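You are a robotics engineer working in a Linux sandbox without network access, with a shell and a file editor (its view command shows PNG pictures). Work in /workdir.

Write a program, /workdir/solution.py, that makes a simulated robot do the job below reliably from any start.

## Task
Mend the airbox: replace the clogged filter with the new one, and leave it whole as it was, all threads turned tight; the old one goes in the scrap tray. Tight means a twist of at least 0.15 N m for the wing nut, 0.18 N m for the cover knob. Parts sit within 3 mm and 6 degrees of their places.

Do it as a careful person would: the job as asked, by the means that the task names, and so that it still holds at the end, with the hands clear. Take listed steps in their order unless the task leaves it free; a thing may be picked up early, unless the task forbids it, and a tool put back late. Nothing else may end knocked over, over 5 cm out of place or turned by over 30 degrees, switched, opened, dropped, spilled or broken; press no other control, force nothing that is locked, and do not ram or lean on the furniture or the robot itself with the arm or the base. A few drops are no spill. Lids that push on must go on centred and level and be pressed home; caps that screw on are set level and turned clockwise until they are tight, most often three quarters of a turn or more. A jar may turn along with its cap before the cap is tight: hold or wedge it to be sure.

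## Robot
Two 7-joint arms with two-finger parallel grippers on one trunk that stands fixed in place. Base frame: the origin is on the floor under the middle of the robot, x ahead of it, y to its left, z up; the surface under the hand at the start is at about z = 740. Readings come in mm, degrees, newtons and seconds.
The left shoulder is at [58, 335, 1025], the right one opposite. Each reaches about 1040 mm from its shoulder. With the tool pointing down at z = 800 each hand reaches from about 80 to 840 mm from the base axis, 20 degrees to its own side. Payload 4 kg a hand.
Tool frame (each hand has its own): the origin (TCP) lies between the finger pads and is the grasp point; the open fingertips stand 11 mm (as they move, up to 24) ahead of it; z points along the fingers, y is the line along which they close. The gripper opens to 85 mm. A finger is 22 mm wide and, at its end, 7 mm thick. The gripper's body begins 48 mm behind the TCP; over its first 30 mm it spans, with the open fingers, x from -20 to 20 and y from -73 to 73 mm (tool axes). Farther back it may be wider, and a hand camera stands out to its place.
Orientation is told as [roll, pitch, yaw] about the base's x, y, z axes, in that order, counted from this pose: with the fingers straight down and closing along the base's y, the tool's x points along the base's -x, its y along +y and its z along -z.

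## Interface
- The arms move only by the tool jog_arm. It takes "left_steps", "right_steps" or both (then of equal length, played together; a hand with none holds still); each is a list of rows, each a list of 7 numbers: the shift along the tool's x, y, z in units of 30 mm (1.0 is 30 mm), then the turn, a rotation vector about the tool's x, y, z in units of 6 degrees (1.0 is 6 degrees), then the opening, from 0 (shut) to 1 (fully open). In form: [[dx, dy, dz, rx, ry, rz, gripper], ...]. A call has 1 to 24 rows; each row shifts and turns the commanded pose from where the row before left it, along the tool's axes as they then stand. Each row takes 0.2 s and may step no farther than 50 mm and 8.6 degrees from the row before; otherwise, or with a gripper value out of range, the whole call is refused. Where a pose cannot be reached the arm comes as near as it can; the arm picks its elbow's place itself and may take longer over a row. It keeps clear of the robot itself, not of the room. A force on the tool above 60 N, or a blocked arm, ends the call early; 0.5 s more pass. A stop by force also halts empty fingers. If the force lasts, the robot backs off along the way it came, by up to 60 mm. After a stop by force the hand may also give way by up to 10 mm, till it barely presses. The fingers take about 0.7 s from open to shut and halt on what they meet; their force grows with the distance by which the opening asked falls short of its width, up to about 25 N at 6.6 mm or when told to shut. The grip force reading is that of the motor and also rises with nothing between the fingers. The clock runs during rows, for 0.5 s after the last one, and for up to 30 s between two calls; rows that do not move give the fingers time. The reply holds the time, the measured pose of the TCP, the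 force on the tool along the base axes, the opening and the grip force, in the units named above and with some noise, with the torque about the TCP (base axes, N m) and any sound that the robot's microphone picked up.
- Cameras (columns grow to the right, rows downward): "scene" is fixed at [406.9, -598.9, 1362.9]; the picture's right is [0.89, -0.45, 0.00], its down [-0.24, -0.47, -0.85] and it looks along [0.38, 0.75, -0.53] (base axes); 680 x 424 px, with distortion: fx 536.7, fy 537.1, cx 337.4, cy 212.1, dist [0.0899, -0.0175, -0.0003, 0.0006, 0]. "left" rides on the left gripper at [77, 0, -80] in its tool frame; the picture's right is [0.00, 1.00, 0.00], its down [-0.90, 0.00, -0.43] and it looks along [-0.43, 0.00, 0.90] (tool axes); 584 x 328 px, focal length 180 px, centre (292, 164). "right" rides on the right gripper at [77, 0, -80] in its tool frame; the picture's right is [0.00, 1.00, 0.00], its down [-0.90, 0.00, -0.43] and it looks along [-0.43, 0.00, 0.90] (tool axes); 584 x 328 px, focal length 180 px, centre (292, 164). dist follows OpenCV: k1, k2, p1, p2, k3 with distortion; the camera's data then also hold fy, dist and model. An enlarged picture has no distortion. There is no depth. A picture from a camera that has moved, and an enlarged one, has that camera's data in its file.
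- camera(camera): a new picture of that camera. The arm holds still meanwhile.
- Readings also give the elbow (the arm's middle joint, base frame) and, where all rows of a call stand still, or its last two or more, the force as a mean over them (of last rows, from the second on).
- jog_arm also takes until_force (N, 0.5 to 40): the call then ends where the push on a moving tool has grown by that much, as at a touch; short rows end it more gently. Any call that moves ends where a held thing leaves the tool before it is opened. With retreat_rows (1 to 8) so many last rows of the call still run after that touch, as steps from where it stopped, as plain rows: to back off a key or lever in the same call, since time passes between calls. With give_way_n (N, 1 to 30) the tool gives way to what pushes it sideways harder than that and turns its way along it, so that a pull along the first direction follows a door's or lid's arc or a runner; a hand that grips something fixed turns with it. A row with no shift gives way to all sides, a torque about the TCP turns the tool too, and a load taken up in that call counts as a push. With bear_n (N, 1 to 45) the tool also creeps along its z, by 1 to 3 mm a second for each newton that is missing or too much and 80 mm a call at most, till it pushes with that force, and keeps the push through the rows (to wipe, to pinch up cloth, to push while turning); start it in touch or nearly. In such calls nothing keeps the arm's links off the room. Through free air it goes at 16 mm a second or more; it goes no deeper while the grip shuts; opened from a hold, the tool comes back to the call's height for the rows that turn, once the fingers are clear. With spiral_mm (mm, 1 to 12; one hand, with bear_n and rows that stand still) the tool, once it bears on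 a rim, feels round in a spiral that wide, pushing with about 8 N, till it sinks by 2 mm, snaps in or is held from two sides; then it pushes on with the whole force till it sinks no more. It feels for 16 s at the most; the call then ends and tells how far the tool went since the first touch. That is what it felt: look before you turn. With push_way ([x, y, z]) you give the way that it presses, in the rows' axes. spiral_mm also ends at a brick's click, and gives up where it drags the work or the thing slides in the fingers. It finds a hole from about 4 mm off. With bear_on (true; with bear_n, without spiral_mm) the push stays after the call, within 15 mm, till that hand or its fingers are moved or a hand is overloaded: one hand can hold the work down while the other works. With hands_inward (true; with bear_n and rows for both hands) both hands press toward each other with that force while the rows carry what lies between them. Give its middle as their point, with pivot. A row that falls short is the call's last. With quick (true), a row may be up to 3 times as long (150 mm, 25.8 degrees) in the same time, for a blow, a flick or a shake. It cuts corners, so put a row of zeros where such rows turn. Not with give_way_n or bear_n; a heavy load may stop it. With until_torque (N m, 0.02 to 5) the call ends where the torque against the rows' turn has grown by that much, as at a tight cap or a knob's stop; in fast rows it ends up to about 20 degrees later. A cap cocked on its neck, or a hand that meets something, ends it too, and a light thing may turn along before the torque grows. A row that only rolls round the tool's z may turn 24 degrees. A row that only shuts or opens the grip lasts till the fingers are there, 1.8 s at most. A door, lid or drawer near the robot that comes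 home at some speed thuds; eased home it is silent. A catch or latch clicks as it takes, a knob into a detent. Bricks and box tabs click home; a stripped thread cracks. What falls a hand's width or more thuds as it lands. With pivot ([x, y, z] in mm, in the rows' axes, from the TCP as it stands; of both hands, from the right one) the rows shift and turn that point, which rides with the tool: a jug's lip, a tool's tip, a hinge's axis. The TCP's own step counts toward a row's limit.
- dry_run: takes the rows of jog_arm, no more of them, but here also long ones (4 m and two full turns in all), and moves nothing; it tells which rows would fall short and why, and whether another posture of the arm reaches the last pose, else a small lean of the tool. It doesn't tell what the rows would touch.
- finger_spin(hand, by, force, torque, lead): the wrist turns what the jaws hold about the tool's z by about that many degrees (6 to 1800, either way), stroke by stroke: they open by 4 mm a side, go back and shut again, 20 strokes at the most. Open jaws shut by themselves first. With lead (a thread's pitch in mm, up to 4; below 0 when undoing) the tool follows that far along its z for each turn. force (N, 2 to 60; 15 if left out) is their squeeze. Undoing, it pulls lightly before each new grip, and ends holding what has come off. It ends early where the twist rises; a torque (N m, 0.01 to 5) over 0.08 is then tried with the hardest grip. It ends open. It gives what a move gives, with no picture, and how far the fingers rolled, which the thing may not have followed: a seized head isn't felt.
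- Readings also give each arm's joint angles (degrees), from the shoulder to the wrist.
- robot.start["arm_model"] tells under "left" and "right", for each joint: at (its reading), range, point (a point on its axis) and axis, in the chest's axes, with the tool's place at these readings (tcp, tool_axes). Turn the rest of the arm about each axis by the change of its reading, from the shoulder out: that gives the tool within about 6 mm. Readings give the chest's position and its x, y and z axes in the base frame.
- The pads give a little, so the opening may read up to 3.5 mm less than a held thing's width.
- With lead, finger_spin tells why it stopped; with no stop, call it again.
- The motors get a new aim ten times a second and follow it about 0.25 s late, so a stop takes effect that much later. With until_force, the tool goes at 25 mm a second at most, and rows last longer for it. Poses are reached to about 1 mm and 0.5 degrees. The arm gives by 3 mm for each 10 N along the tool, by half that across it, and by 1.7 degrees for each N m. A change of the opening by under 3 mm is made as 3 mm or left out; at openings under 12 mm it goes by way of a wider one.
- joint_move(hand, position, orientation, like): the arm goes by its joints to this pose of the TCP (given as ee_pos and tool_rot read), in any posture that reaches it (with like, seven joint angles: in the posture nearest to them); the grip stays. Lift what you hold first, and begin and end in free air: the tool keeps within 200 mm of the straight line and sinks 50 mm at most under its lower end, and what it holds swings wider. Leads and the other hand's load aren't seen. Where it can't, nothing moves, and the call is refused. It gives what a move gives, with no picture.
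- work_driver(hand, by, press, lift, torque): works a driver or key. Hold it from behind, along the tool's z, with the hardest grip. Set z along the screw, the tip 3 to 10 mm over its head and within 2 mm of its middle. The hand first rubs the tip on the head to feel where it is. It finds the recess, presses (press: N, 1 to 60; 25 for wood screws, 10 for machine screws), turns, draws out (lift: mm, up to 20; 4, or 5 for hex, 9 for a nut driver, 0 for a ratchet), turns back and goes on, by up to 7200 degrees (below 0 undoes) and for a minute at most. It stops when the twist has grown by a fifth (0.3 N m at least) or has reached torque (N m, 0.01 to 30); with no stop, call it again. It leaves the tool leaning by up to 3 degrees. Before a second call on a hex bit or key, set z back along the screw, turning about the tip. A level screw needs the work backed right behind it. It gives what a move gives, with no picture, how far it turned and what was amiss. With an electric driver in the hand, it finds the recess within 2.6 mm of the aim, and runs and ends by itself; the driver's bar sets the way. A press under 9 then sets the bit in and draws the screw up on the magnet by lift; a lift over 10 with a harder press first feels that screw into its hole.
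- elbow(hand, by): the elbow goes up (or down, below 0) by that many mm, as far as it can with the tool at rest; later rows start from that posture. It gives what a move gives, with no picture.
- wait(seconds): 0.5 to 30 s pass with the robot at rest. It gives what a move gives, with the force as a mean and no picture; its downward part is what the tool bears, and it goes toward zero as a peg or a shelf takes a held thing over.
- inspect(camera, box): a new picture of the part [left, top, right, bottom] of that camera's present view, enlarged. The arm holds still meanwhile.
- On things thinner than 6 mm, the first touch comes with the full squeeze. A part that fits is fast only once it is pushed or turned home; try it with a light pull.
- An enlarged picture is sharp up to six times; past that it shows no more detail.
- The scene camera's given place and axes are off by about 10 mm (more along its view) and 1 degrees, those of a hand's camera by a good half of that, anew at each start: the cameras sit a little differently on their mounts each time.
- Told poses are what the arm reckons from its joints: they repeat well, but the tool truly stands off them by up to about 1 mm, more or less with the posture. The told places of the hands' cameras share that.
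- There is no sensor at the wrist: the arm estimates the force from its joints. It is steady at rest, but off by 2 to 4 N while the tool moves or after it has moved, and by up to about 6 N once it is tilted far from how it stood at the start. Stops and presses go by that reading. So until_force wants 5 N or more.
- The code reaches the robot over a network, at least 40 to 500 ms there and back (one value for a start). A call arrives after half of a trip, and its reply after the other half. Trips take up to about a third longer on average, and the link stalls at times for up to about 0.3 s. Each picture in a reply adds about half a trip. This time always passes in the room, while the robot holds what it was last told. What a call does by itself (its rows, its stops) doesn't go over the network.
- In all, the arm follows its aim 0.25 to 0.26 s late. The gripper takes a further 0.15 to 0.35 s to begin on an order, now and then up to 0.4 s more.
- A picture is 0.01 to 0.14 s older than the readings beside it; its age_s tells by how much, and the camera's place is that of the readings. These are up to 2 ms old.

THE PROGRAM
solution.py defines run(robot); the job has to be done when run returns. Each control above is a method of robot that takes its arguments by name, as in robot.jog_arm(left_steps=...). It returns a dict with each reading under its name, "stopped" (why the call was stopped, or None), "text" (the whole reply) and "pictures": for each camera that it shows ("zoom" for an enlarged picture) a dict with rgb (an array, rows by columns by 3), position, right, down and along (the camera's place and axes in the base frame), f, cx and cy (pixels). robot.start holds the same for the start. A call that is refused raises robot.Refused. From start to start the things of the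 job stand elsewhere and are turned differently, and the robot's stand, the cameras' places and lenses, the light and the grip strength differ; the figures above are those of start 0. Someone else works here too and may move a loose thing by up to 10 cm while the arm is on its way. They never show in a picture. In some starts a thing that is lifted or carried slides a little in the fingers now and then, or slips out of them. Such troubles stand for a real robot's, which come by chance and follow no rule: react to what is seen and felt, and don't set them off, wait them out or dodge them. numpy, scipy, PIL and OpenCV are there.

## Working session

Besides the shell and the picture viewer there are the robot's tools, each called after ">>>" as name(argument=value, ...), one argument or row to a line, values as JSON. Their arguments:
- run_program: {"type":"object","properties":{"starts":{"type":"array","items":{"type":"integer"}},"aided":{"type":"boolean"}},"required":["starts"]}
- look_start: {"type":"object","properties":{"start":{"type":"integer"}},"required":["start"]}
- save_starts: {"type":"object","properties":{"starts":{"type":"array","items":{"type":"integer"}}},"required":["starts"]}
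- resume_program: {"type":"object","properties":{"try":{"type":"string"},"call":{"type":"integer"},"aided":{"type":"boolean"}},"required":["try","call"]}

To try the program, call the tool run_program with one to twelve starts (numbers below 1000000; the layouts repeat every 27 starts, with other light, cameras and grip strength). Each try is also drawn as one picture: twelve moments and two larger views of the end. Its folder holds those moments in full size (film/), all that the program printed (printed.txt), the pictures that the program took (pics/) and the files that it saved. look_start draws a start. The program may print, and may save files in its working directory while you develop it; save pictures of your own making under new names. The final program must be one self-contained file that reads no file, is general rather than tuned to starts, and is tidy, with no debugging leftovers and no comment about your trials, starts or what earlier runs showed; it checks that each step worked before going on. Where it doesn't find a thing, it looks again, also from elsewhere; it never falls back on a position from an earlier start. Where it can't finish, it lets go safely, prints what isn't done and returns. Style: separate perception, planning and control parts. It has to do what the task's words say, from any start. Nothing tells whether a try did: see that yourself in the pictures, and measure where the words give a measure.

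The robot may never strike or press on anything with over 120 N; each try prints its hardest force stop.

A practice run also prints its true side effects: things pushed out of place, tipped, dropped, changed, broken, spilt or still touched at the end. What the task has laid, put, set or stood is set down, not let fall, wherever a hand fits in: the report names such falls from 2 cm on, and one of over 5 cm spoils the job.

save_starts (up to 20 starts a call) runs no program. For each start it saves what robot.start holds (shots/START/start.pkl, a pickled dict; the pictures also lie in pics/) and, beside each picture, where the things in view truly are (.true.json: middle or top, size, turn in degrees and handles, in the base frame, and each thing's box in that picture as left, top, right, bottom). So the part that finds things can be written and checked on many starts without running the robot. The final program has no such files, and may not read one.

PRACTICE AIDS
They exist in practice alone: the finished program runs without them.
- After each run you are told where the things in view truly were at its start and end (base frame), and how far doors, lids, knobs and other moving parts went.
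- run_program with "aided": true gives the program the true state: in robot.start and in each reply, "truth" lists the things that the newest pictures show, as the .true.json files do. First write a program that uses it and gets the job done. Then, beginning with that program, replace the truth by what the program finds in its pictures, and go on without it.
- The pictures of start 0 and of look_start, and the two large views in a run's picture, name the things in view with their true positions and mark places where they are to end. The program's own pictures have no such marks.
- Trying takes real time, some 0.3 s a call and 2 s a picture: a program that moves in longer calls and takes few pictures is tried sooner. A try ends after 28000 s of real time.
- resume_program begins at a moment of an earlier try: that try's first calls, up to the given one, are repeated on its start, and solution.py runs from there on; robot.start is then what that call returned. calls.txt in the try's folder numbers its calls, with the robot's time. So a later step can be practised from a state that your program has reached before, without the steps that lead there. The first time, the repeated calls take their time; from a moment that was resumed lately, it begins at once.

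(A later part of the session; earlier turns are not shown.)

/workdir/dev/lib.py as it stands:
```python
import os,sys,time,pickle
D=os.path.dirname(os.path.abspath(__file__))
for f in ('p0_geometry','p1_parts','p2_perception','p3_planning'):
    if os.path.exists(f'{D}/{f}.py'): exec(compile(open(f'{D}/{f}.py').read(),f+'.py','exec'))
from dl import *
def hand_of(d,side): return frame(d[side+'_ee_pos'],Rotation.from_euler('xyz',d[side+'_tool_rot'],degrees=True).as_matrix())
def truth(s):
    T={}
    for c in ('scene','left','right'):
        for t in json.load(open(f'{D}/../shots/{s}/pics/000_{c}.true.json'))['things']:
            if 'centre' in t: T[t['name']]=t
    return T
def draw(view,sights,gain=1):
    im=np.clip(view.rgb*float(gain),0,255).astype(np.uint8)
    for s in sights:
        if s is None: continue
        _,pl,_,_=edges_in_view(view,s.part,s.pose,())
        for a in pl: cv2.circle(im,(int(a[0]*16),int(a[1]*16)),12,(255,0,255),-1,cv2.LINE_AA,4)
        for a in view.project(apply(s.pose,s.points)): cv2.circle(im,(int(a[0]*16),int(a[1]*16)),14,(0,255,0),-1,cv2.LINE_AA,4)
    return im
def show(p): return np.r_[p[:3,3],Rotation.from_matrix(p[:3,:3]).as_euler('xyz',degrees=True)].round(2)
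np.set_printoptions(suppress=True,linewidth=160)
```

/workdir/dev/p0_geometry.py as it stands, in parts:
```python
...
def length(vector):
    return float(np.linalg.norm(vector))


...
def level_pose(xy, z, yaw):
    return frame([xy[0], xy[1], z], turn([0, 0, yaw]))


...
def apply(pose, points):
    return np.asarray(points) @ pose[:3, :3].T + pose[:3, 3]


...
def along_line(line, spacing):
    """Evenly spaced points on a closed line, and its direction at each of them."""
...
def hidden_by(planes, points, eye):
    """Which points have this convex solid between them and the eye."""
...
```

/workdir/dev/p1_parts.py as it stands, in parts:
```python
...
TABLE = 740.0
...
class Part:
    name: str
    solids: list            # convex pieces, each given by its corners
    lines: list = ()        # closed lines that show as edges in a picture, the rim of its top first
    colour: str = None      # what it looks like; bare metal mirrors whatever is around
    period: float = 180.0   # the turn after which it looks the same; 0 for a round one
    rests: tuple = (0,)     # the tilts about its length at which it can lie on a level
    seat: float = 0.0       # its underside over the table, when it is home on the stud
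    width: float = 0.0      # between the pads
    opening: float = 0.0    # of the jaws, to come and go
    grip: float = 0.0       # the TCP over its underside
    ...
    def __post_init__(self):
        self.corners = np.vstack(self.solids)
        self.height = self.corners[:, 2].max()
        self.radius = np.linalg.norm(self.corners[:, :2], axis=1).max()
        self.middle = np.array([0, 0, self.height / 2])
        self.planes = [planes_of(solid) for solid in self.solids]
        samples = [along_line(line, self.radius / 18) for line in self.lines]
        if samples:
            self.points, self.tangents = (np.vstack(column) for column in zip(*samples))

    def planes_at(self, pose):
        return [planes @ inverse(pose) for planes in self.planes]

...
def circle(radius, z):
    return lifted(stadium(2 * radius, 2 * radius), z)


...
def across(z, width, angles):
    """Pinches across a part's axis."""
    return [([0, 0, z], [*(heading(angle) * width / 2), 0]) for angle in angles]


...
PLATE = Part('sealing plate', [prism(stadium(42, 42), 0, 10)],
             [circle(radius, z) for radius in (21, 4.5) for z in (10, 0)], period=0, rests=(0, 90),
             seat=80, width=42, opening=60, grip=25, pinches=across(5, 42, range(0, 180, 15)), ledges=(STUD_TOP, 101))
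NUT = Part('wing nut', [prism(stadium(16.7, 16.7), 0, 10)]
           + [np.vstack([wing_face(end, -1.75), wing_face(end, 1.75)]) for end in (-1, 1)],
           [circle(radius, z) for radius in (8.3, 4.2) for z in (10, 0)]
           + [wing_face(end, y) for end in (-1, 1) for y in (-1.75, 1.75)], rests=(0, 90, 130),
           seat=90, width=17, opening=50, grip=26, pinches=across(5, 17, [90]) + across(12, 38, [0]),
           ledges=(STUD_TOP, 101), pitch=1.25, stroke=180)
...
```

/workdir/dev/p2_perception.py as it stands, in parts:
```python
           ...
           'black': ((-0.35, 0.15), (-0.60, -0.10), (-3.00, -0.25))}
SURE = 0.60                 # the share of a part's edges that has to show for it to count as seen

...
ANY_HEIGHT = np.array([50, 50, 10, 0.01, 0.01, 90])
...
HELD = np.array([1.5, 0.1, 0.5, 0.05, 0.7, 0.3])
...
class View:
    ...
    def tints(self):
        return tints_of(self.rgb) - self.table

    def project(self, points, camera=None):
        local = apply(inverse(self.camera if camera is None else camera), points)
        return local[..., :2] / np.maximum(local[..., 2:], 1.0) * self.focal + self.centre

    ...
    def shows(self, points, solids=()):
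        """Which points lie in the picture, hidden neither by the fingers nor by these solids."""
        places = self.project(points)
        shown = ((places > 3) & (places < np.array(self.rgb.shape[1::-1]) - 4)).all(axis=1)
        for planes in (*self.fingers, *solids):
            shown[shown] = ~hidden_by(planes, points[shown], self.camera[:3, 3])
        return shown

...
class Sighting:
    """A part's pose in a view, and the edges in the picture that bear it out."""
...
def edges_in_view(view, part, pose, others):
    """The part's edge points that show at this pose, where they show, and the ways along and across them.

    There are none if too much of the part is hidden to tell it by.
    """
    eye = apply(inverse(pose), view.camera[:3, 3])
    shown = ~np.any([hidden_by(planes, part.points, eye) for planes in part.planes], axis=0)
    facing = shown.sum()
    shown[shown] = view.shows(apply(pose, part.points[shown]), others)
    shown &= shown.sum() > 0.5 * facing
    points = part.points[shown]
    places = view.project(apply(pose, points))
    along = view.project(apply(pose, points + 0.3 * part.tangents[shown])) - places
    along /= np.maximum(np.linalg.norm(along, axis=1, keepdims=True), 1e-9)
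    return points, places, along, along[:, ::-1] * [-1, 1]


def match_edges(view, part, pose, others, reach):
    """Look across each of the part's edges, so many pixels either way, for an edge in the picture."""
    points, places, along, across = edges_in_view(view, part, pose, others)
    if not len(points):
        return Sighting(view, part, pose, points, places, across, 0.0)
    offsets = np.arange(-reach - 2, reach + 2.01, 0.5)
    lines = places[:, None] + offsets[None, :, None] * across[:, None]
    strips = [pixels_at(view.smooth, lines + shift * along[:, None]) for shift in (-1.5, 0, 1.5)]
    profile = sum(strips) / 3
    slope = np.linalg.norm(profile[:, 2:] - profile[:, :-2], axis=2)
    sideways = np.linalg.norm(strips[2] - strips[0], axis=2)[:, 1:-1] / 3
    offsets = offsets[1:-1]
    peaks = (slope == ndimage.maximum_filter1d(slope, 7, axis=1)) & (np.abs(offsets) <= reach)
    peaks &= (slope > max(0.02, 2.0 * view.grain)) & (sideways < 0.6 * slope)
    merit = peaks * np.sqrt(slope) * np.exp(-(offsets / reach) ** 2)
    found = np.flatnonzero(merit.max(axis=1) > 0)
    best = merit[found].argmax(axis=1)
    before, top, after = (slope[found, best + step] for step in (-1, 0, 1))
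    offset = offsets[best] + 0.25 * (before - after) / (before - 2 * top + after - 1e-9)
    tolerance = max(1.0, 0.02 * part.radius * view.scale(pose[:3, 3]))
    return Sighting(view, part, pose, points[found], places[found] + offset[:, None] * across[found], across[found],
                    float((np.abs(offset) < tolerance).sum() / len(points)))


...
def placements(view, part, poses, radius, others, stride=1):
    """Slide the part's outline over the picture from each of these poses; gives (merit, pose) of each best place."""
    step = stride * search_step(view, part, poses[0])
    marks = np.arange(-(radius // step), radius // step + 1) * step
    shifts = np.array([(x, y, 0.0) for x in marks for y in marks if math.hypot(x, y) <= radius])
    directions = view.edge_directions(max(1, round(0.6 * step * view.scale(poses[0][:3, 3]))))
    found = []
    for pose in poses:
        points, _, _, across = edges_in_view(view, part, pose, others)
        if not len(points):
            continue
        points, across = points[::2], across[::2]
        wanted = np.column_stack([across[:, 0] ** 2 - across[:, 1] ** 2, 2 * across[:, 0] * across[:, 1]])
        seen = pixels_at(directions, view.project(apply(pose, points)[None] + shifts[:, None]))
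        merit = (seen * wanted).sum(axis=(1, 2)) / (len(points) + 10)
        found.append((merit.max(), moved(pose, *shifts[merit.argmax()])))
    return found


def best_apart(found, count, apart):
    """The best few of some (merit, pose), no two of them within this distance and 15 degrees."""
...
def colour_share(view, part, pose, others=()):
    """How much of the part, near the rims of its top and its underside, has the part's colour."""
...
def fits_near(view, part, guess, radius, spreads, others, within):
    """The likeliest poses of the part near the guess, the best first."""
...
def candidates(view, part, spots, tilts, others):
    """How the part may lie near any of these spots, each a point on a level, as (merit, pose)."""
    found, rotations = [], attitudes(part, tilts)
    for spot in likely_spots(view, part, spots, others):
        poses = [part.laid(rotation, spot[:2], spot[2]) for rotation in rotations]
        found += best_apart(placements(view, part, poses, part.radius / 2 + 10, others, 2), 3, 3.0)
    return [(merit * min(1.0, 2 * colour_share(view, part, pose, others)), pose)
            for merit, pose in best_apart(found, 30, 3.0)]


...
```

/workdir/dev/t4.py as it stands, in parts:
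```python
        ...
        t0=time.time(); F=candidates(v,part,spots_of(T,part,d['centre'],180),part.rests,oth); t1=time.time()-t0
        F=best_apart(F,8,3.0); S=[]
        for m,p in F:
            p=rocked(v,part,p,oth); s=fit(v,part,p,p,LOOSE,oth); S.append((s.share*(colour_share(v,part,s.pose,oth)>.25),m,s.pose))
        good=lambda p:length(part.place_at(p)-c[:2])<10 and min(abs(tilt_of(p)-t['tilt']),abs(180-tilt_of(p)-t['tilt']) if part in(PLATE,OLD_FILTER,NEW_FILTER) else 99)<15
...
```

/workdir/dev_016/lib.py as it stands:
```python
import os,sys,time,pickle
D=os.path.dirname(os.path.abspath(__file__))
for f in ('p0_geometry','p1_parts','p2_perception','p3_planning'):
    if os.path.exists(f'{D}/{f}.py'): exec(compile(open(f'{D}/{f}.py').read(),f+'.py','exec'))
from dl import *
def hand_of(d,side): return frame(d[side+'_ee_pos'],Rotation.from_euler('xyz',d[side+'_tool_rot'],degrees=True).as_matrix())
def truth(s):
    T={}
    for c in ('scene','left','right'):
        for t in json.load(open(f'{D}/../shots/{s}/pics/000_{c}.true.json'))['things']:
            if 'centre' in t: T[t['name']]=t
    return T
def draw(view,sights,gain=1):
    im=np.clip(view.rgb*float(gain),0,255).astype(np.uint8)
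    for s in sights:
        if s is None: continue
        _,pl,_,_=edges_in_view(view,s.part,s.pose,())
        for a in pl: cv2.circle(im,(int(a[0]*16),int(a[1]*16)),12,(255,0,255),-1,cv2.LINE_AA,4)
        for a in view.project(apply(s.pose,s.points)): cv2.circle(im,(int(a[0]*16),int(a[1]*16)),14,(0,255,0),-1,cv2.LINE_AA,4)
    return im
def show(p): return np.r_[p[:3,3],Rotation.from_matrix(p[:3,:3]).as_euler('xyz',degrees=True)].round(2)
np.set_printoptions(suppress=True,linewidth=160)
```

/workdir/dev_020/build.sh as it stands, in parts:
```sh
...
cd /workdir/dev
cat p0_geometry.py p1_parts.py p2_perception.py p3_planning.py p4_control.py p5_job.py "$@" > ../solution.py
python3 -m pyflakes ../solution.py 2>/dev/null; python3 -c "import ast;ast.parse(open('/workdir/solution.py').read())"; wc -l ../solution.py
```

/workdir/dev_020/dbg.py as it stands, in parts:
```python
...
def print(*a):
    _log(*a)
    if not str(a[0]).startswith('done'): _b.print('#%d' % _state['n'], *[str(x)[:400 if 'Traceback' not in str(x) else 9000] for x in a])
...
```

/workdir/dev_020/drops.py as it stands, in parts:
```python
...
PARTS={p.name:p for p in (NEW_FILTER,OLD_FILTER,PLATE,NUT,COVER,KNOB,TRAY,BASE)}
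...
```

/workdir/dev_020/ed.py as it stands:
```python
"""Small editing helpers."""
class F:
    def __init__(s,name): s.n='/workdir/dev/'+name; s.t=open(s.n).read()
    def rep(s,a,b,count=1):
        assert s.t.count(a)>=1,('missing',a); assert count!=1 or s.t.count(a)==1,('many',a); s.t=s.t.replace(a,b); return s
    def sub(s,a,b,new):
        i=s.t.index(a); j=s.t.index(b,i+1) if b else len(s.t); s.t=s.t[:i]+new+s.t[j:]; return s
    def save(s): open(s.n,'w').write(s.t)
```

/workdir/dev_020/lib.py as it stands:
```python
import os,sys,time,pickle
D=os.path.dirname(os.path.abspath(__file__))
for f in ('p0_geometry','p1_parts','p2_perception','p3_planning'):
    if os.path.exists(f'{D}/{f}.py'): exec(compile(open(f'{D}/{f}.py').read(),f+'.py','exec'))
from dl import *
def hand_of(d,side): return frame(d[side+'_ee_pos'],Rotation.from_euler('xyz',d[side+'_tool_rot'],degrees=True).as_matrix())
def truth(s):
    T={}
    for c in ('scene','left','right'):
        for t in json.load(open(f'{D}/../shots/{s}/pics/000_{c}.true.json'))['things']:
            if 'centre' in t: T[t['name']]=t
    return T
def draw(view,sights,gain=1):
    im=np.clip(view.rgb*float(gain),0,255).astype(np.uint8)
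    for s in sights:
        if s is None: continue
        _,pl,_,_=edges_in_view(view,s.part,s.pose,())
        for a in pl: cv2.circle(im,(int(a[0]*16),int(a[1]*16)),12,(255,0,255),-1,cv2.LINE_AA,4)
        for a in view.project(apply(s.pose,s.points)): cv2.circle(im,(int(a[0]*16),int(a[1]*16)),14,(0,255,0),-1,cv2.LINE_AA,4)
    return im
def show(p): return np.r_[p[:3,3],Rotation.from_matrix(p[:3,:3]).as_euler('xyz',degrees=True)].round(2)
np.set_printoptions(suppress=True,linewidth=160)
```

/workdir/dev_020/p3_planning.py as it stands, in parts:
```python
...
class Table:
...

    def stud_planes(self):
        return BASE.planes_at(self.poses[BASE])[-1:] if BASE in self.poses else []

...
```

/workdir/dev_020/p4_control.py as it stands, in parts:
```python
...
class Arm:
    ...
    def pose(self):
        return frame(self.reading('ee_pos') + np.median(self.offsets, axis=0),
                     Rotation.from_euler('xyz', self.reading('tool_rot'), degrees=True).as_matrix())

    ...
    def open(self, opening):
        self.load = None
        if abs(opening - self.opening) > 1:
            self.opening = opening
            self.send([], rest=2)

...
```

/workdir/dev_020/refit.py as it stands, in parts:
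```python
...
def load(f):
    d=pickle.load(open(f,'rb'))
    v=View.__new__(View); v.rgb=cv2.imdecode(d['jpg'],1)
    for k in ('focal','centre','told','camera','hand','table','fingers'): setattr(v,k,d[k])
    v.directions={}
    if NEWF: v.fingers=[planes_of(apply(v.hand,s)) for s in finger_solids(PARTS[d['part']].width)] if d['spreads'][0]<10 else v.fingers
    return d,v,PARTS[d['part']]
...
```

View /tmp/a.png

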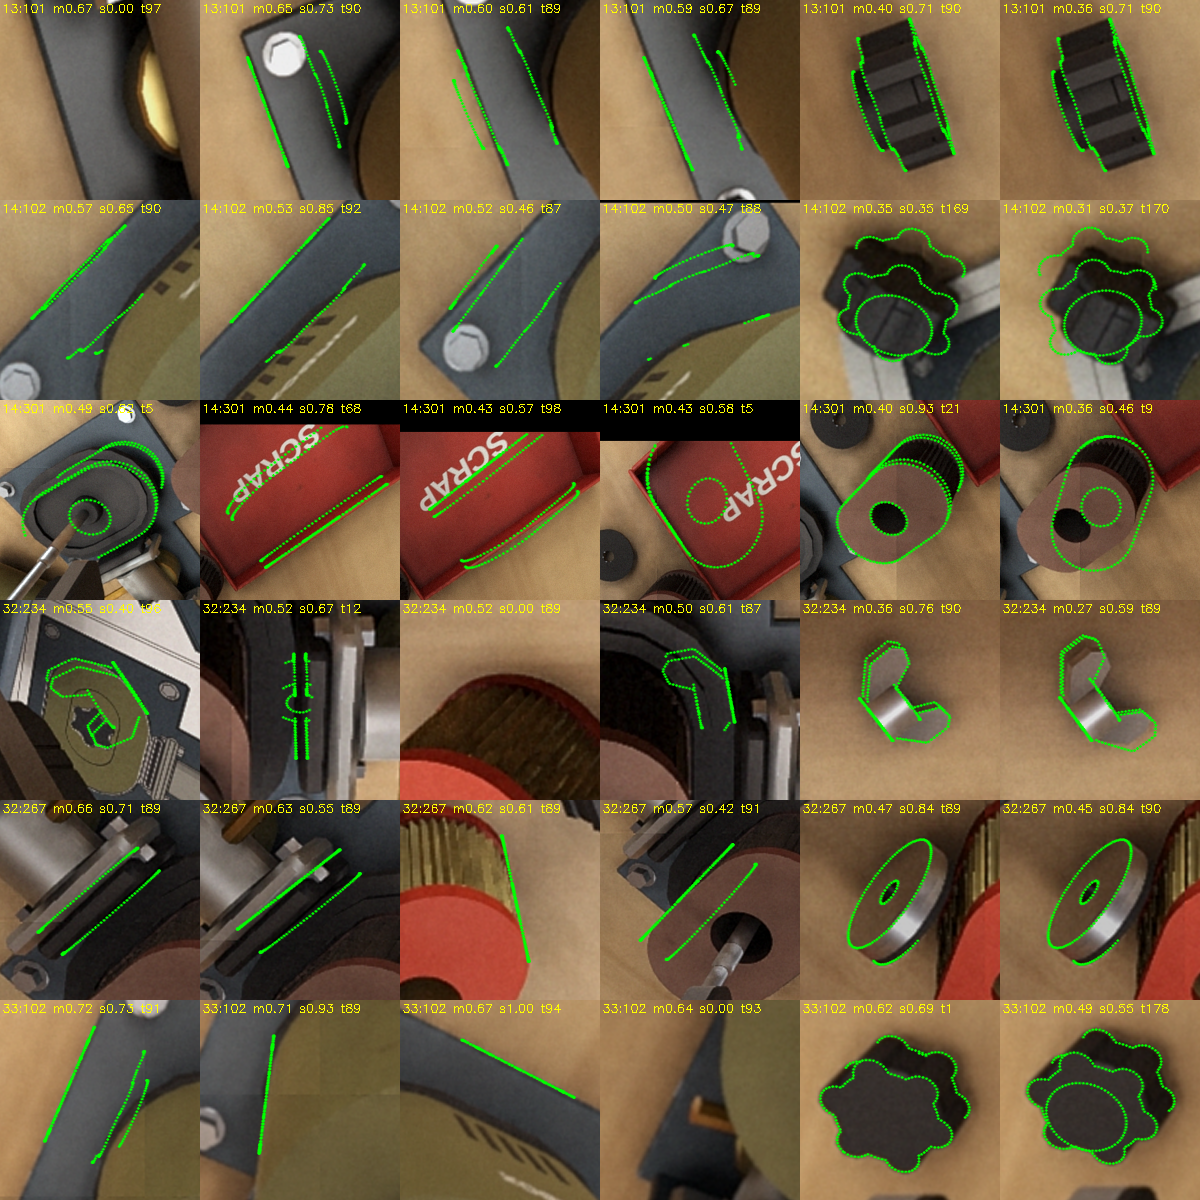

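```bash
cd /workdir/dev && cat > /tmp/e.py <<'EOF'
from ed import F
f=F('p1_parts.py')
f.rep("convex pieces, each given by its corners","convex pieces, each given by the corners of two like faces")
f.rep('''        samples = [along_line(line, self.radius / 18) for line in self.lines]
        if samples:
            self.points, self.tangents = (np.vstack(column) for column in zip(*samples))
''','''        self.spacing = self.radius / 18
        self.samples = [along_line(line, self.spacing) for line in self.lines]

    def edges_from(self, eye):
        """Points on its lines and on the outlines of its sides as seen from here, and the way along each."""
        samples = list(self.samples)
        for near, far in (np.split(solid, 2) for solid in self.solids):
            deep = length(far[0] - near[0])
            axis, rays = (far[0] - near[0]) / deep, near - eye
            sideways = np.cross(axis, rays.mean(axis=0))
            angles = np.arctan2(rays @ sideways, rays @ np.cross(sideways, axis))
            marks = np.arange(self.spacing / 2, deep, self.spacing)[:, None]
            samples += [(near[i] + marks * axis, 0 * marks + axis) for i in (angles.argmin(), angles.argmax())]
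        return (np.vstack(column) for column in zip(*samples))
''')
f.save()
f=F('p2_perception.py')
f.sub('''    shown = ~np.any([hidden_by(planes, part.points, eye)''','def match_edges','''    points, tangents = part.edges_from(eye)
    shown = ~np.any([hidden_by(planes, points, eye) for planes in part.planes], axis=0)
    facing = shown.sum()
    shown[shown] = view.shows(apply(pose, points[shown]), others)
    shown &= shown.sum() > 0.5 * facing
    places = view.project(apply(pose, points[shown]))
    along = view.project(apply(pose, points[shown] + 0.3 * tangents[shown])) - places
    along /= np.maximum(np.linalg.norm(along, axis=1, keepdims=True), 1e-9)
    return points[shown], places, along, along[:, ::-1] * [-1, 1]


def balanced(scores, across):
    """The mean score of the edges that run the main way or of those that cross them, whichever is less."""
    weights = (across @ np.linalg.eigh(across.T @ across)[1]) ** 2
    return (scores @ weights / (weights.sum(axis=0) + 2)).min(axis=-1)


''')
f.rep('''    return Sighting(view, part, pose, points[found], places[found] + offset[:, None] * across[found], across[found],
                    float((np.abs(offset) < tolerance).sum() / len(points)))''','''    hits = np.isin(np.arange(len(points)), found[np.abs(offset) < tolerance])
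    return Sighting(view, part, pose, points[found], places[found] + offset[:, None] * across[found], across[found],
                    float(balanced(hits, across)))''')
f.rep("merit = (seen * wanted).sum(axis=(1, 2)) / (len(points) + 10)","merit = balanced((seen * wanted).sum(axis=2), across)")
f.save()
EOF
PYTHONPATH=. python3 /tmp/e.py; cat > t6.py <<'EOF'
"""refit all saved standard looks of some runs; summary of shares and errors by part and kind"""
from refit import *
from collections import defaultdict
R=defaultdict(list)
for f in sorted(g for a in sys.argv[1:] for g in glob.glob(f'/workdir/runs/{a}/loc*.pkl')):
    d,v,p=load(f); T=d['truth']
    if not d['ok']: continue
    held=d['spreads'][0]<10
    sp=HELD+[0,0,0,0,0,36*(p is NUT)] if held else ANY_HEIGHT
    F=fits_near(v,p,d['guess'],d['radius'],sp,d['others'],d['within'])
    if not F: print('none',f); continue
    b=F[0]; ch=b.pose[:3,3]-d['pose'][:3,3]
    R[p.name,held].append((b.share,length(ch[:2]),abs(ch[2]),colour_share(v,p,b.pose,d['others']),f.split('/')[-2][9:]+':'+f[-9:-4].lstrip('c0')))
for k in sorted(R):
    A=sorted(R[k]); a=np.array([x[:4] for x in A])
    print(k,len(A),'share',np.percentile(a[:,0],[0,10,50]).round(2),'dxy',np.percentile(a[:,1],[50,90,100]).round(2),'dz',np.percentile(a[:,2],[50,90,100]).round(1),'col',a[:,3].min().round(2),[(x[4],round(x[0],2)) for x in A[:4]])
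EOF
export OMP_NUM_THREADS=1 OPENBLAS_NUM_THREADS=1; (timeout 550 python3 t6.py '017_start[1-5]' > /tmp/o1.txt 2>&1) & (timeout 550 python3 t6.py '017_start[6-9]' '017_start1[0-2]' > /tmp/o2.txt 2>&1) & wait; cat /tmp/o1.txt /tmp/o2.txt
```

```text
none /workdir/runs/017_start1/loc0008.pkl
('clogged filter', np.False_) 4 share [0.84 0.86 0.91] dxy [0.02 0.68 0.95] dz [0.  1.3 1.9] col 1.0 [('4:212', 0.84), ('4:200', 0.91), ('3:205', 0.91), ('5:206', 0.92)]
('clogged filter', np.True_) 3 share [0.79 0.79 0.79] dxy [0.05 0.07 0.07] dz [0. 0. 0.] col 1.0 [('3:213', 0.79), ('5:214', 0.79), ('4:219', 0.82)]
('cover', np.False_) 32 share [0.79 0.86 0.91] dxy [0.07 0.24 1.32] dz [0.1 0.2 1.2] col 0.66 [('4:4', 0.79), ('3:21', 0.84), ('5:4', 0.84), ('5:25', 0.86)]
('cover', np.True_) 10 share [0.87 0.88 0.9 ] dxy [0.02 0.06 0.06] dz [0. 0. 0.] col 0.54 [('5:98', 0.87), ('5:389', 0.88), ('2:97', 0.88), ('3:399', 0.9)]
('cover knob', np.False_) 26 share [0.65 0.66 0.75] dxy [0.49 1.18 1.52] dz [0.8 1.8 2.1] col 0.81 [('4:486k', 0.65), ('4:25k', 0.66), ('4:28k', 0.66), ('4:17k', 0.67)]
('cover knob', np.True_) 7 share [0.71 0.71 0.74] dxy [0.18 0.73 1.26] dz [0.2 0.6 1.1] col 0.73 [('3:426k', 0.71), ('4:419k', 0.72), ('3:428k', 0.74), ('3:81k', 0.74)]
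('new filter', np.False_) 13 share [0.78 0.85 0.89] dxy [0.08 0.29 0.76] dz [0.1 0.3 0.7] col 0.92 [('3:5', 0.78), ('1:4', 0.84), ('4:5', 0.86), ('2:5', 0.87)]
('new filter', np.True_) 6 share [0.86 0.87 0.88] dxy [0.04 0.11 0.13] dz [0.  0.1 0.1] col 0.84 [('3:252', 0.86), ('4:256', 0.87), ('5:231', 0.88), ('5:229', 0.88)]
('scrap tray', np.False_) 9 share [0.62 0.7  0.86] dxy [0.23 6.35 7.71] dz [0.3 9.  9.7] col 0.6 [('4:210', 0.62), ('4:197', 0.72), ('4:6', 0.81), ('3:202', 0.85)]
('sealing plate', np.False_) 9 share [0.91 0.91 0.95] dxy [0.02 0.03 0.04] dz [0.  0.1 0.1] col 1.0 [('3:297', 0.91), ('3:268', 0.91), ('5:188', 0.93), ('5:273', 0.94)]
('sealing plate', np.True_) 9 share [0.81 0.82 0.85] dxy [0.01 0.03 0.04] dz [0. 0. 0.] col 1.0 [('5:194', 0.81), ('4:189', 0.83), ('4:277', 0.85), ('5:253', 0.85)]
('wing nut', np.False_) 9 share [0.76 0.76 0.82] dxy [0.16 0.34 0.45] dz [0.4 0.8 1. ] col 1.0 [('4:378', 0.76), ('3:385', 0.76), ('3:301', 0.77), ('5:277', 0.8)]
('wing nut', np.True_) 9 share [0.68 0.72 0.82] dxy [0.02 0.07 0.1 ] dz [0.  0.1 0.1] col 1.0 [('3:178', 0.68), ('5:178', 0.72), ('4:174', 0.76), ('5:287', 0.76)]
none /workdir/runs/017_start7/loc0230.pkl
('clogged filter', np.False_) 14 share [0.46 0.53 0.9 ] dxy [0.03 4.5  5.14] dz [ 0.   4.2 12.1] col 1.0 [('10:216', 0.46), ('10:212', 0.53), ('10:220', 0.53), ('7:234', 0.56)]
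('clogged filter', np.True_) 7 share [0.68 0.7  0.82] dxy [0.04 0.56 1.3 ] dz [0.  0.2 0.5] col 1.0 [('11:235', 0.68), ('10:203', 0.72), ('7:206', 0.79), ('12:202', 0.82)]
('cover', np.False_) 55 share [0.82 0.86 0.9 ] dxy [0.06 0.12 0.42] dz [0.1 0.1 0.5] col 0.52 [('11:4', 0.82), ('7:21', 0.82), ('10:29', 0.85), ('7:91', 0.85)]
('cover', np.True_) 13 share [0.86 0.86 0.89] dxy [0.06 0.18 0.25] dz [0.  0.1 0.5] col 0.5 [('9:95', 0.86), ('12:99', 0.86), ('10:97', 0.87), ('8:391', 0.87)]
('cover knob', np.False_) 41 share [0.59 0.66 0.75] dxy [0.27 1.03 1.42] dz [0.5 1.8 2. ] col 0.74 [('7:17k', 0.59), ('8:408k', 0.62), ('9:28k', 0.64), ('10:25k', 0.64)]
('cover knob', np.True_) 2 share [0.69 0.69 0.69] dxy [0.72 1.23 1.35] dz [0.7 1.2 1.3] col 0.73 [('11:437k', 0.69), ('8:418k', 0.7)]
('new filter', np.False_) 19 share [0.57 0.58 0.87] dxy [0.09 1.35 1.63] dz [0.1 2.8 4.6] col 0.85 [('9:334', 0.57), ('9:258', 0.58), ('9:293', 0.58), ('9:314', 0.61)]
('new filter', np.True_) 7 share [0.85 0.85 0.87] dxy [0.05 0.11 0.13] dz [0.  0.1 0.1] col 0.79 [('12:233', 0.85), ('8:231', 0.85), ('8:229', 0.87), ('9:239', 0.87)]
('scrap tray', np.False_) 15 share [0.75 0.78 0.9 ] dxy [0.2  3.46 4.56] dz [ 0.3  5.7 13.3] col 0.32 [('11:207', 0.75), ('7:216', 0.76), ('10:229', 0.81), ('10:208', 0.84)]
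('sealing plate', np.False_) 15 share [0.92 0.93 0.95] dxy [0.01 0.02 0.02] dz [0. 0. 0.] col 1.0 [('12:181', 0.92), ('11:287', 0.92), ('10:179', 0.94), ('12:192', 0.94)]
('sealing plate', np.True_) 13 share [0.78 0.79 0.84] dxy [0.01 0.03 0.07] dz [0.  0.  0.1] col 1.0 [('11:293', 0.78), ('12:255', 0.79), ('8:193', 0.81), ('8:257', 0.82)]
('wing nut', np.False_) 12 share [0.79 0.8  0.82] dxy [0.19 0.29 0.47] dz [0.4 0.6 0.9] col 1.0 [('11:316', 0.79), ('8:277', 0.8), ('9:105', 0.8), ('10:106', 0.8)]
('wing nut', np.True_) 12 share [0.61 0.66 0.74] dxy [0.05 0.08 0.1 ] dz [0.  0.1 0.1] col 1.0 [('10:170', 0.61), ('7:173', 0.66), ('12:172', 0.66), ('9:170', 0.71)]
```

```bash
cd /workdir/dev && cat > /tmp/e.py <<'EOF'
from ed import F
f=F('p2_perception.py')
f.rep("SURE = 0.60 ","SURE = 0.55 ")
f.rep("part.radius / 2 + 10, others, 2), 3, 3.0)","part.radius / 2 + 10, others, 2), 2, 3.0)")
f.rep("best_apart(found, 30, 3.0)]","best_apart(found, 60, 3.0)]")
f.save()
f=F('p3_planning.py')
f.rep('''    def stud_planes(self):''','''    def has_room_for(self, part, pose):
        """Whether a part can be at this pose: not sunk into the table or into another thing."""
        inside = apply(pose, 0.7 * part.corners + 0.3 * part.middle)
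        sunk = [(inside @ planes[:, :3].T + planes[:, 3]).max(axis=1) < -3
                for thing in self.poses if thing is not part for planes in thing.planes_at(self.poses[thing])]
        return np.any([inside[:, 2] < TABLE - 3, *sunk], axis=0).mean() < 0.15

    def stud_planes(self):''')
f.save()
t=open('t4.py').read()
t=t.replace("F=best_apart(F,8,3.0); S=[]","F=best_apart([(m,p) for m,p in F if T.has_room_for(part,p)],20,3.0); S=[]").replace("oth)>.25),m","oth)>.25)*T.has_room_for(part,s.pose),m")
open('t4.py','w').write(t)
EOF
PYTHONPATH=. python3 /tmp/e.py; export OMP_NUM_THREADS=1 OPENBLAS_NUM_THREADS=1; (timeout 570 python3 t4.py nut  > /tmp/o1.txt 2>&1) & (timeout 570 python3 t4.py knob plate 14:134 13:406 14:301 32:334 33:378 14:341 2:333 > /tmp/o2.txt 2>&1) & wait; cat /tmp/o1.txt /tmp/o2.txt
```

```text
13:232 ng nut  0  V 0.69 m0.48 #0|0.37 m0.30 d302 16+1s  V 0.58 m0.47 #0|0.43 m0.38 d300 16+1s  V 0.77 m0.47 #1|0.48 m0.27 d280 15+1s
13:264 ng nut 90  V 0.37 m0.45 #0|0.48 m0.40 d182 25+1s  V 0.70 m0.42 #1|0.37 m0.33 d168 17+1s  V 0.52 m0.29 #12|0.41 m0.30 d182 20+1s
14:225 ng nut130  V 0.66 m0.47 #0|0.40 m0.30 d214 22+1s  V 0.77 m0.44 #1|0.47 m0.27 d219 22+1s  V 0.78 m0.50 #0|0.56 m0.34 d139 23+2s
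15:246 ng nut130  V 0.83 m0.30 #17|0.54 m0.40 d 78 19+1s  h -------------|0.43 m0.34 d178 19+1s  V 0.67 m0.49 #0|0.61 m0.28 d  7 16+2s
27:302 ng nut  0  V 0.59 m0.38 #8|0.35 m0.46 d  9 16+1s  V 0.55 m0.45 #0|0.38 m0.31 d 54 18+1s  V -------------|0.40 m0.34 d160 21+1s
32:234 ng nut 90  V 0.76 m0.35 #13|0.53 m0.34 d135 23+1s  V 0.73 m0.33 #13|0.44 m0.37 d161 24+1s  V 0.67 m0.43 #0|0.41 m0.32 d109 27+2s
33:303 ng nut130  V 0.70 m0.54 #0|0.45 m0.37 d  5 19+1s  V 0.63 m0.32 #13|0.35 m0.40 d125 14+1s  V 0.62 m0.50 #0|0.37 m0.27 d 47 17+1s
13:101 r knob 90  V 0.51 m0.39 #0|0.43 m0.31 d 83 4+2s  V 0.40 m0.29 #1|0.35 m0.24 d 83 4+2s  V 0.64 m0.41 #0|0.42 m0.37 d 94 6+2s
13:406 filter 90  V 0.78 m0.62 #1|0.72 m0.42 d117 7+2s  V 0.85 m0.66 #1|0.69 m0.50 d 95 6+2s  V 0.87 m0.68 #1|0.50 m0.29 d 11 5+2s
14:102 r knob107  V 0.53 m0.38 #0|0.42 m0.23 d  6 3+2s  V -------------|0.48 m0.21 d 70 8+2s  V -------------|0.37 m0.11 d199 6+2s
14:134 cover  90  V 0.81 m0.46 #0|0.69 m0.38 d 15 4+2s  V 0.81 m0.63 #0|0.70 m0.57 d 14 4+2s  V 0.89 m0.55 #0|0.61 m0.28 d 54 4+2s
14:301 filter 22  V 0.00 m0.55 #0|0.60 m0.34 d 78 7+2s  V 0.47 m0.41 #6|0.60 m0.41 d113 6+2s  V 0.94 m0.29 #16|0.77 m0.37 d111 7+2s
14:341 filter  8  V 0.80 m0.43 #2|0.60 m0.42 d119 3+2s  V 0.84 m0.45 #2|0.59 m0.32 d134 3+2s  V 0.86 m0.33 #8|0.55 m0.33 d139 3+2s
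15:278  plate 10  V 0.91 m0.83 #0|0.41 m0.33 d  1 6+1s  V 0.90 m0.88 #0|0.42 m0.44 d 69 6+1s  V 0.98 m0.91 #0|0.39 m0.33 d 40 6+1s
16:115 r knob  0  V 0.83 m0.51 #0|0.61 m0.41 d  0 3+2s  V 0.71 m0.64 #0|0.56 m0.53 d  2 5+2s  V 0.81 m0.58 #0|0.61 m0.45 d  0 3+2s
2:333  filter  5  V 0.89 m0.77 #0|0.69 m0.49 d 82 6+2s  V 0.98 m0.50 #2|0.59 m0.49 d 66 6+2s  V 0.92 m0.60 #1|0.60 m0.43 d 61 6+2s
27:103 r knob  0  V 0.83 m0.65 #0|0.47 m0.14 d200 2+2s  V 0.77 m0.66 #0|0.64 m0.52 d  2 6+2s  V 0.81 m0.55 #1|0.42 m0.11 d178 3+2s
27:139 r knob  0  V 0.77 m0.38 #0|0.56 m0.31 d  3 2+1s  V 0.64 m0.68 #0|0.53 m0.59 d  3 5+2s  V 0.80 m0.64 #0|0.62 m0.50 d  2 4+2s
27:334  plate  0  V 0.82 m0.84 #0|0.59 m0.43 d  4 6+1s  V 0.83 m0.90 #0|0.73 m0.36 d  1 6+1s  V 0.92 m0.34 #5|0.66 m0.32 d  4 7+1s
27:412  plate  0  V 0.92 m0.37 #1|0.56 m0.30 d  6 7+1s  V 0.86 m0.76 #0|0.44 m0.36 d 99 6+1s  V 0.79 m0.67 #0|0.50 m0.33 d177 7+1s
32:103 r knob 90  V 0.77 m0.62 #0|0.40 m0.26 d  4 5+2s  V 0.61 m0.40 #0|0.42 m0.23 d234 4+2s  V 0.53 m0.39 #0|0.38 m0.32 d228 5+2s
32:267  plate 90  V 0.80 m0.44 #3|0.55 m0.38 d 94 7+1s  V 0.88 m0.35 #11|0.60 m0.39 d216 6+1s  V -------------|0.49 m0.33 d 94 5+1s
32:334 filter 90  V -------------|0.46 m0.19 d177 2+2s  V 0.89 m0.48 #1|0.58 m0.17 d183 2+2s  V 0.87 m0.45 #2|0.57 m0.27 d168 2+2s
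33:102 r knob  0  h -------------|0.46 m0.33 d 96 3+2s  V -------------|0.71 m0.34 d 15 3+2s  V -------------|0.66 m0.68 d 11 6+2s
33:135 r knob  0  V 0.78 m0.25 #8|0.63 m0.24 d  4 5+2s  V 0.81 m0.34 #6|0.63 m0.32 d  2 5+2s  V 0.63 m0.23 #6|0.50 m0.51 d  4 4+2s
33:378 filter 90  V -------------|0.65 m0.53 d115 5+2s  V 0.92 m0.46 #3|0.59 m0.42 d109 6+2s  V 0.89 m0.65 #1|0.65 m0.50 d 86 5+2s
```

```bash
cd /workdir/dev && cat > t7.py <<'EOF'
from refit import *
import drops
def face(v,p,pose,z,oth=(),r=.65):
    rim=along_line(p.lines[0],3)[0]*[r,r,0]+[0,0,z]; P=apply(pose,rim); P=P[v.shows(P,oth)]
    if not len(P): return None
    pl=np.clip(v.project(P).round().astype(int),0,np.array(v.rgb.shape[1::-1])-1); return v.tints[pl[:,1],pl[:,0]]
R={}
for f in sorted(glob.glob('/workdir/runs/01[78]*/loc*.pkl')):
    d=pickle.load(open(f,'rb'))
    if not d['ok'] or d['part'] not in ('sealing plate','new filter','clogged filter') or not d['truth']: continue
    d,v,p=load(f)
    if length(d['pose'][:2,3]-d['truth']['centre'][:2])>15 and d['spreads'][0]>10: continue
    t=face(v,p,d['pose'],p.height,d['others'],.65 if p is PLATE else .8)
    if t is not None: R.setdefault(p.name,[]).append(np.median(t,0))
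for k,a in R.items(): print(k,len(a),np.percentile(a,[0,5,50,95,100],axis=0).round(2).T.tolist())
A=[]
for d in drops.samples():
    t=d['truth'].get('sealing plate')
    if t and t['tilt']<3 and 738<t['foot_top_z'][0]<742:
        for v in map(drops.load_view,d['views']):
            x=face(v,PLATE,level_pose(t['centre'][:2],740,0),10,[pl for k,p in d['poses'].items() if k not in('sealing plate',) for pl in drops.PARTS[k].planes_at(p)])
            if x is not None and len(x)>30: A.append((d['id'],np.median(x,0).round(2).tolist()))
for a in sorted(A,key=lambda a:a[1][2])[::2]: print(a)
EOF
python3 t7.py
```

```text
new filter 57 [[0.61, 0.66, 0.75, 0.83, 0.86], [-0.21, -0.12, -0.07, -0.02, -0.0], [-0.79, -0.7, -0.42, -0.04, 0.01]]
sealing plate 46 [[-0.28, -0.27, -0.23, -0.17, -0.15], [-0.4, -0.39, -0.38, -0.32, -0.31], [-0.36, -0.18, 0.4, 0.6, 0.69]]
clogged filter 25 [[0.07, 0.08, 0.1, 0.15, 0.25], [-0.2, -0.2, -0.18, -0.13, -0.12], [-1.21, -0.97, -0.47, -0.3, -0.23]]
('27:412', [0.03999999910593033, -0.11999999731779099, -0.3400000035762787])
('27:412', [-0.12999999523162842, -0.30000001192092896, 0.10000000149011612])
('27:334', [-0.2199999988079071, -0.38999998569488525, 0.5099999904632568])
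```

```bash
cd /workdir/dev && cat > t8.py <<'EOF'
import drops
from drops import *
for d in samples():
    t=d['truth'].get('sealing plate')
    if t and 730<t['foot_top_z'][0]<750:
        o=[]
        for v in map(load_view,d['views']):
            P=apply(level_pose(t['centre'][:2],740,0),circle(13,10)); P=P[v.shows(P,[pl for k,p in d['poses'].items() if k!='sealing plate' for pl in PARTS[k].planes_at(p)])]
            if len(P)>20:
                pl=v.project(P).round().astype(int); o.append(np.median(v.tints[pl[:,1],pl[:,0]],0).astype(float).round(2).tolist())
        print(d['id'],t['tilt'],t['foot_top_z'],o)
EOF
python3 t8.py
```

```text
14:341 180 [740.0, 750.0] [[-0.15, -0.32, -1.32], [-0.13, -0.31, -1.21], [0.75, -0.09, -0.56]]
15:278 10 [740.0, 757.0] [[-0.27, -0.4, 0.6], [-0.28, -0.41, 0.73], [-0.25, -0.39, 0.45]]
15:311 10 [740.0, 757.0] [[-0.24, -0.37, 0.32], [-0.3, -0.4, 0.78], [-0.22, -0.36, 0.22]]
27:334 0 [740.0, 750.0] [[-0.22, -0.39, 0.51], [-0.24, -0.41, 0.72], [-0.2, -0.36, 0.31]]
27:369 0 [740.0, 750.0] []
27:412 0 [740.0, 750.0] [[-0.13, -0.3, 0.11], [-0.04, -0.18, -0.2], [0.04, -0.12, -0.34]]
27:447 0 [740.0, 750.0] []
32:267 90 [733.0, 789.0] [[0.01, -0.01, -0.38], [0.03, -0.0, -0.53]]
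32:301 90 [733.0, 789.0] [[0.02, 0.0, -0.5], [0.03, 0.0, -0.52], [0.02, -0.01, -0.22]]
32:334 180 [740.0, 750.0] [[-0.18, -0.32, -1.0], [-0.16, -0.32, -1.14], [-0.17, -0.34, -0.96]]
```

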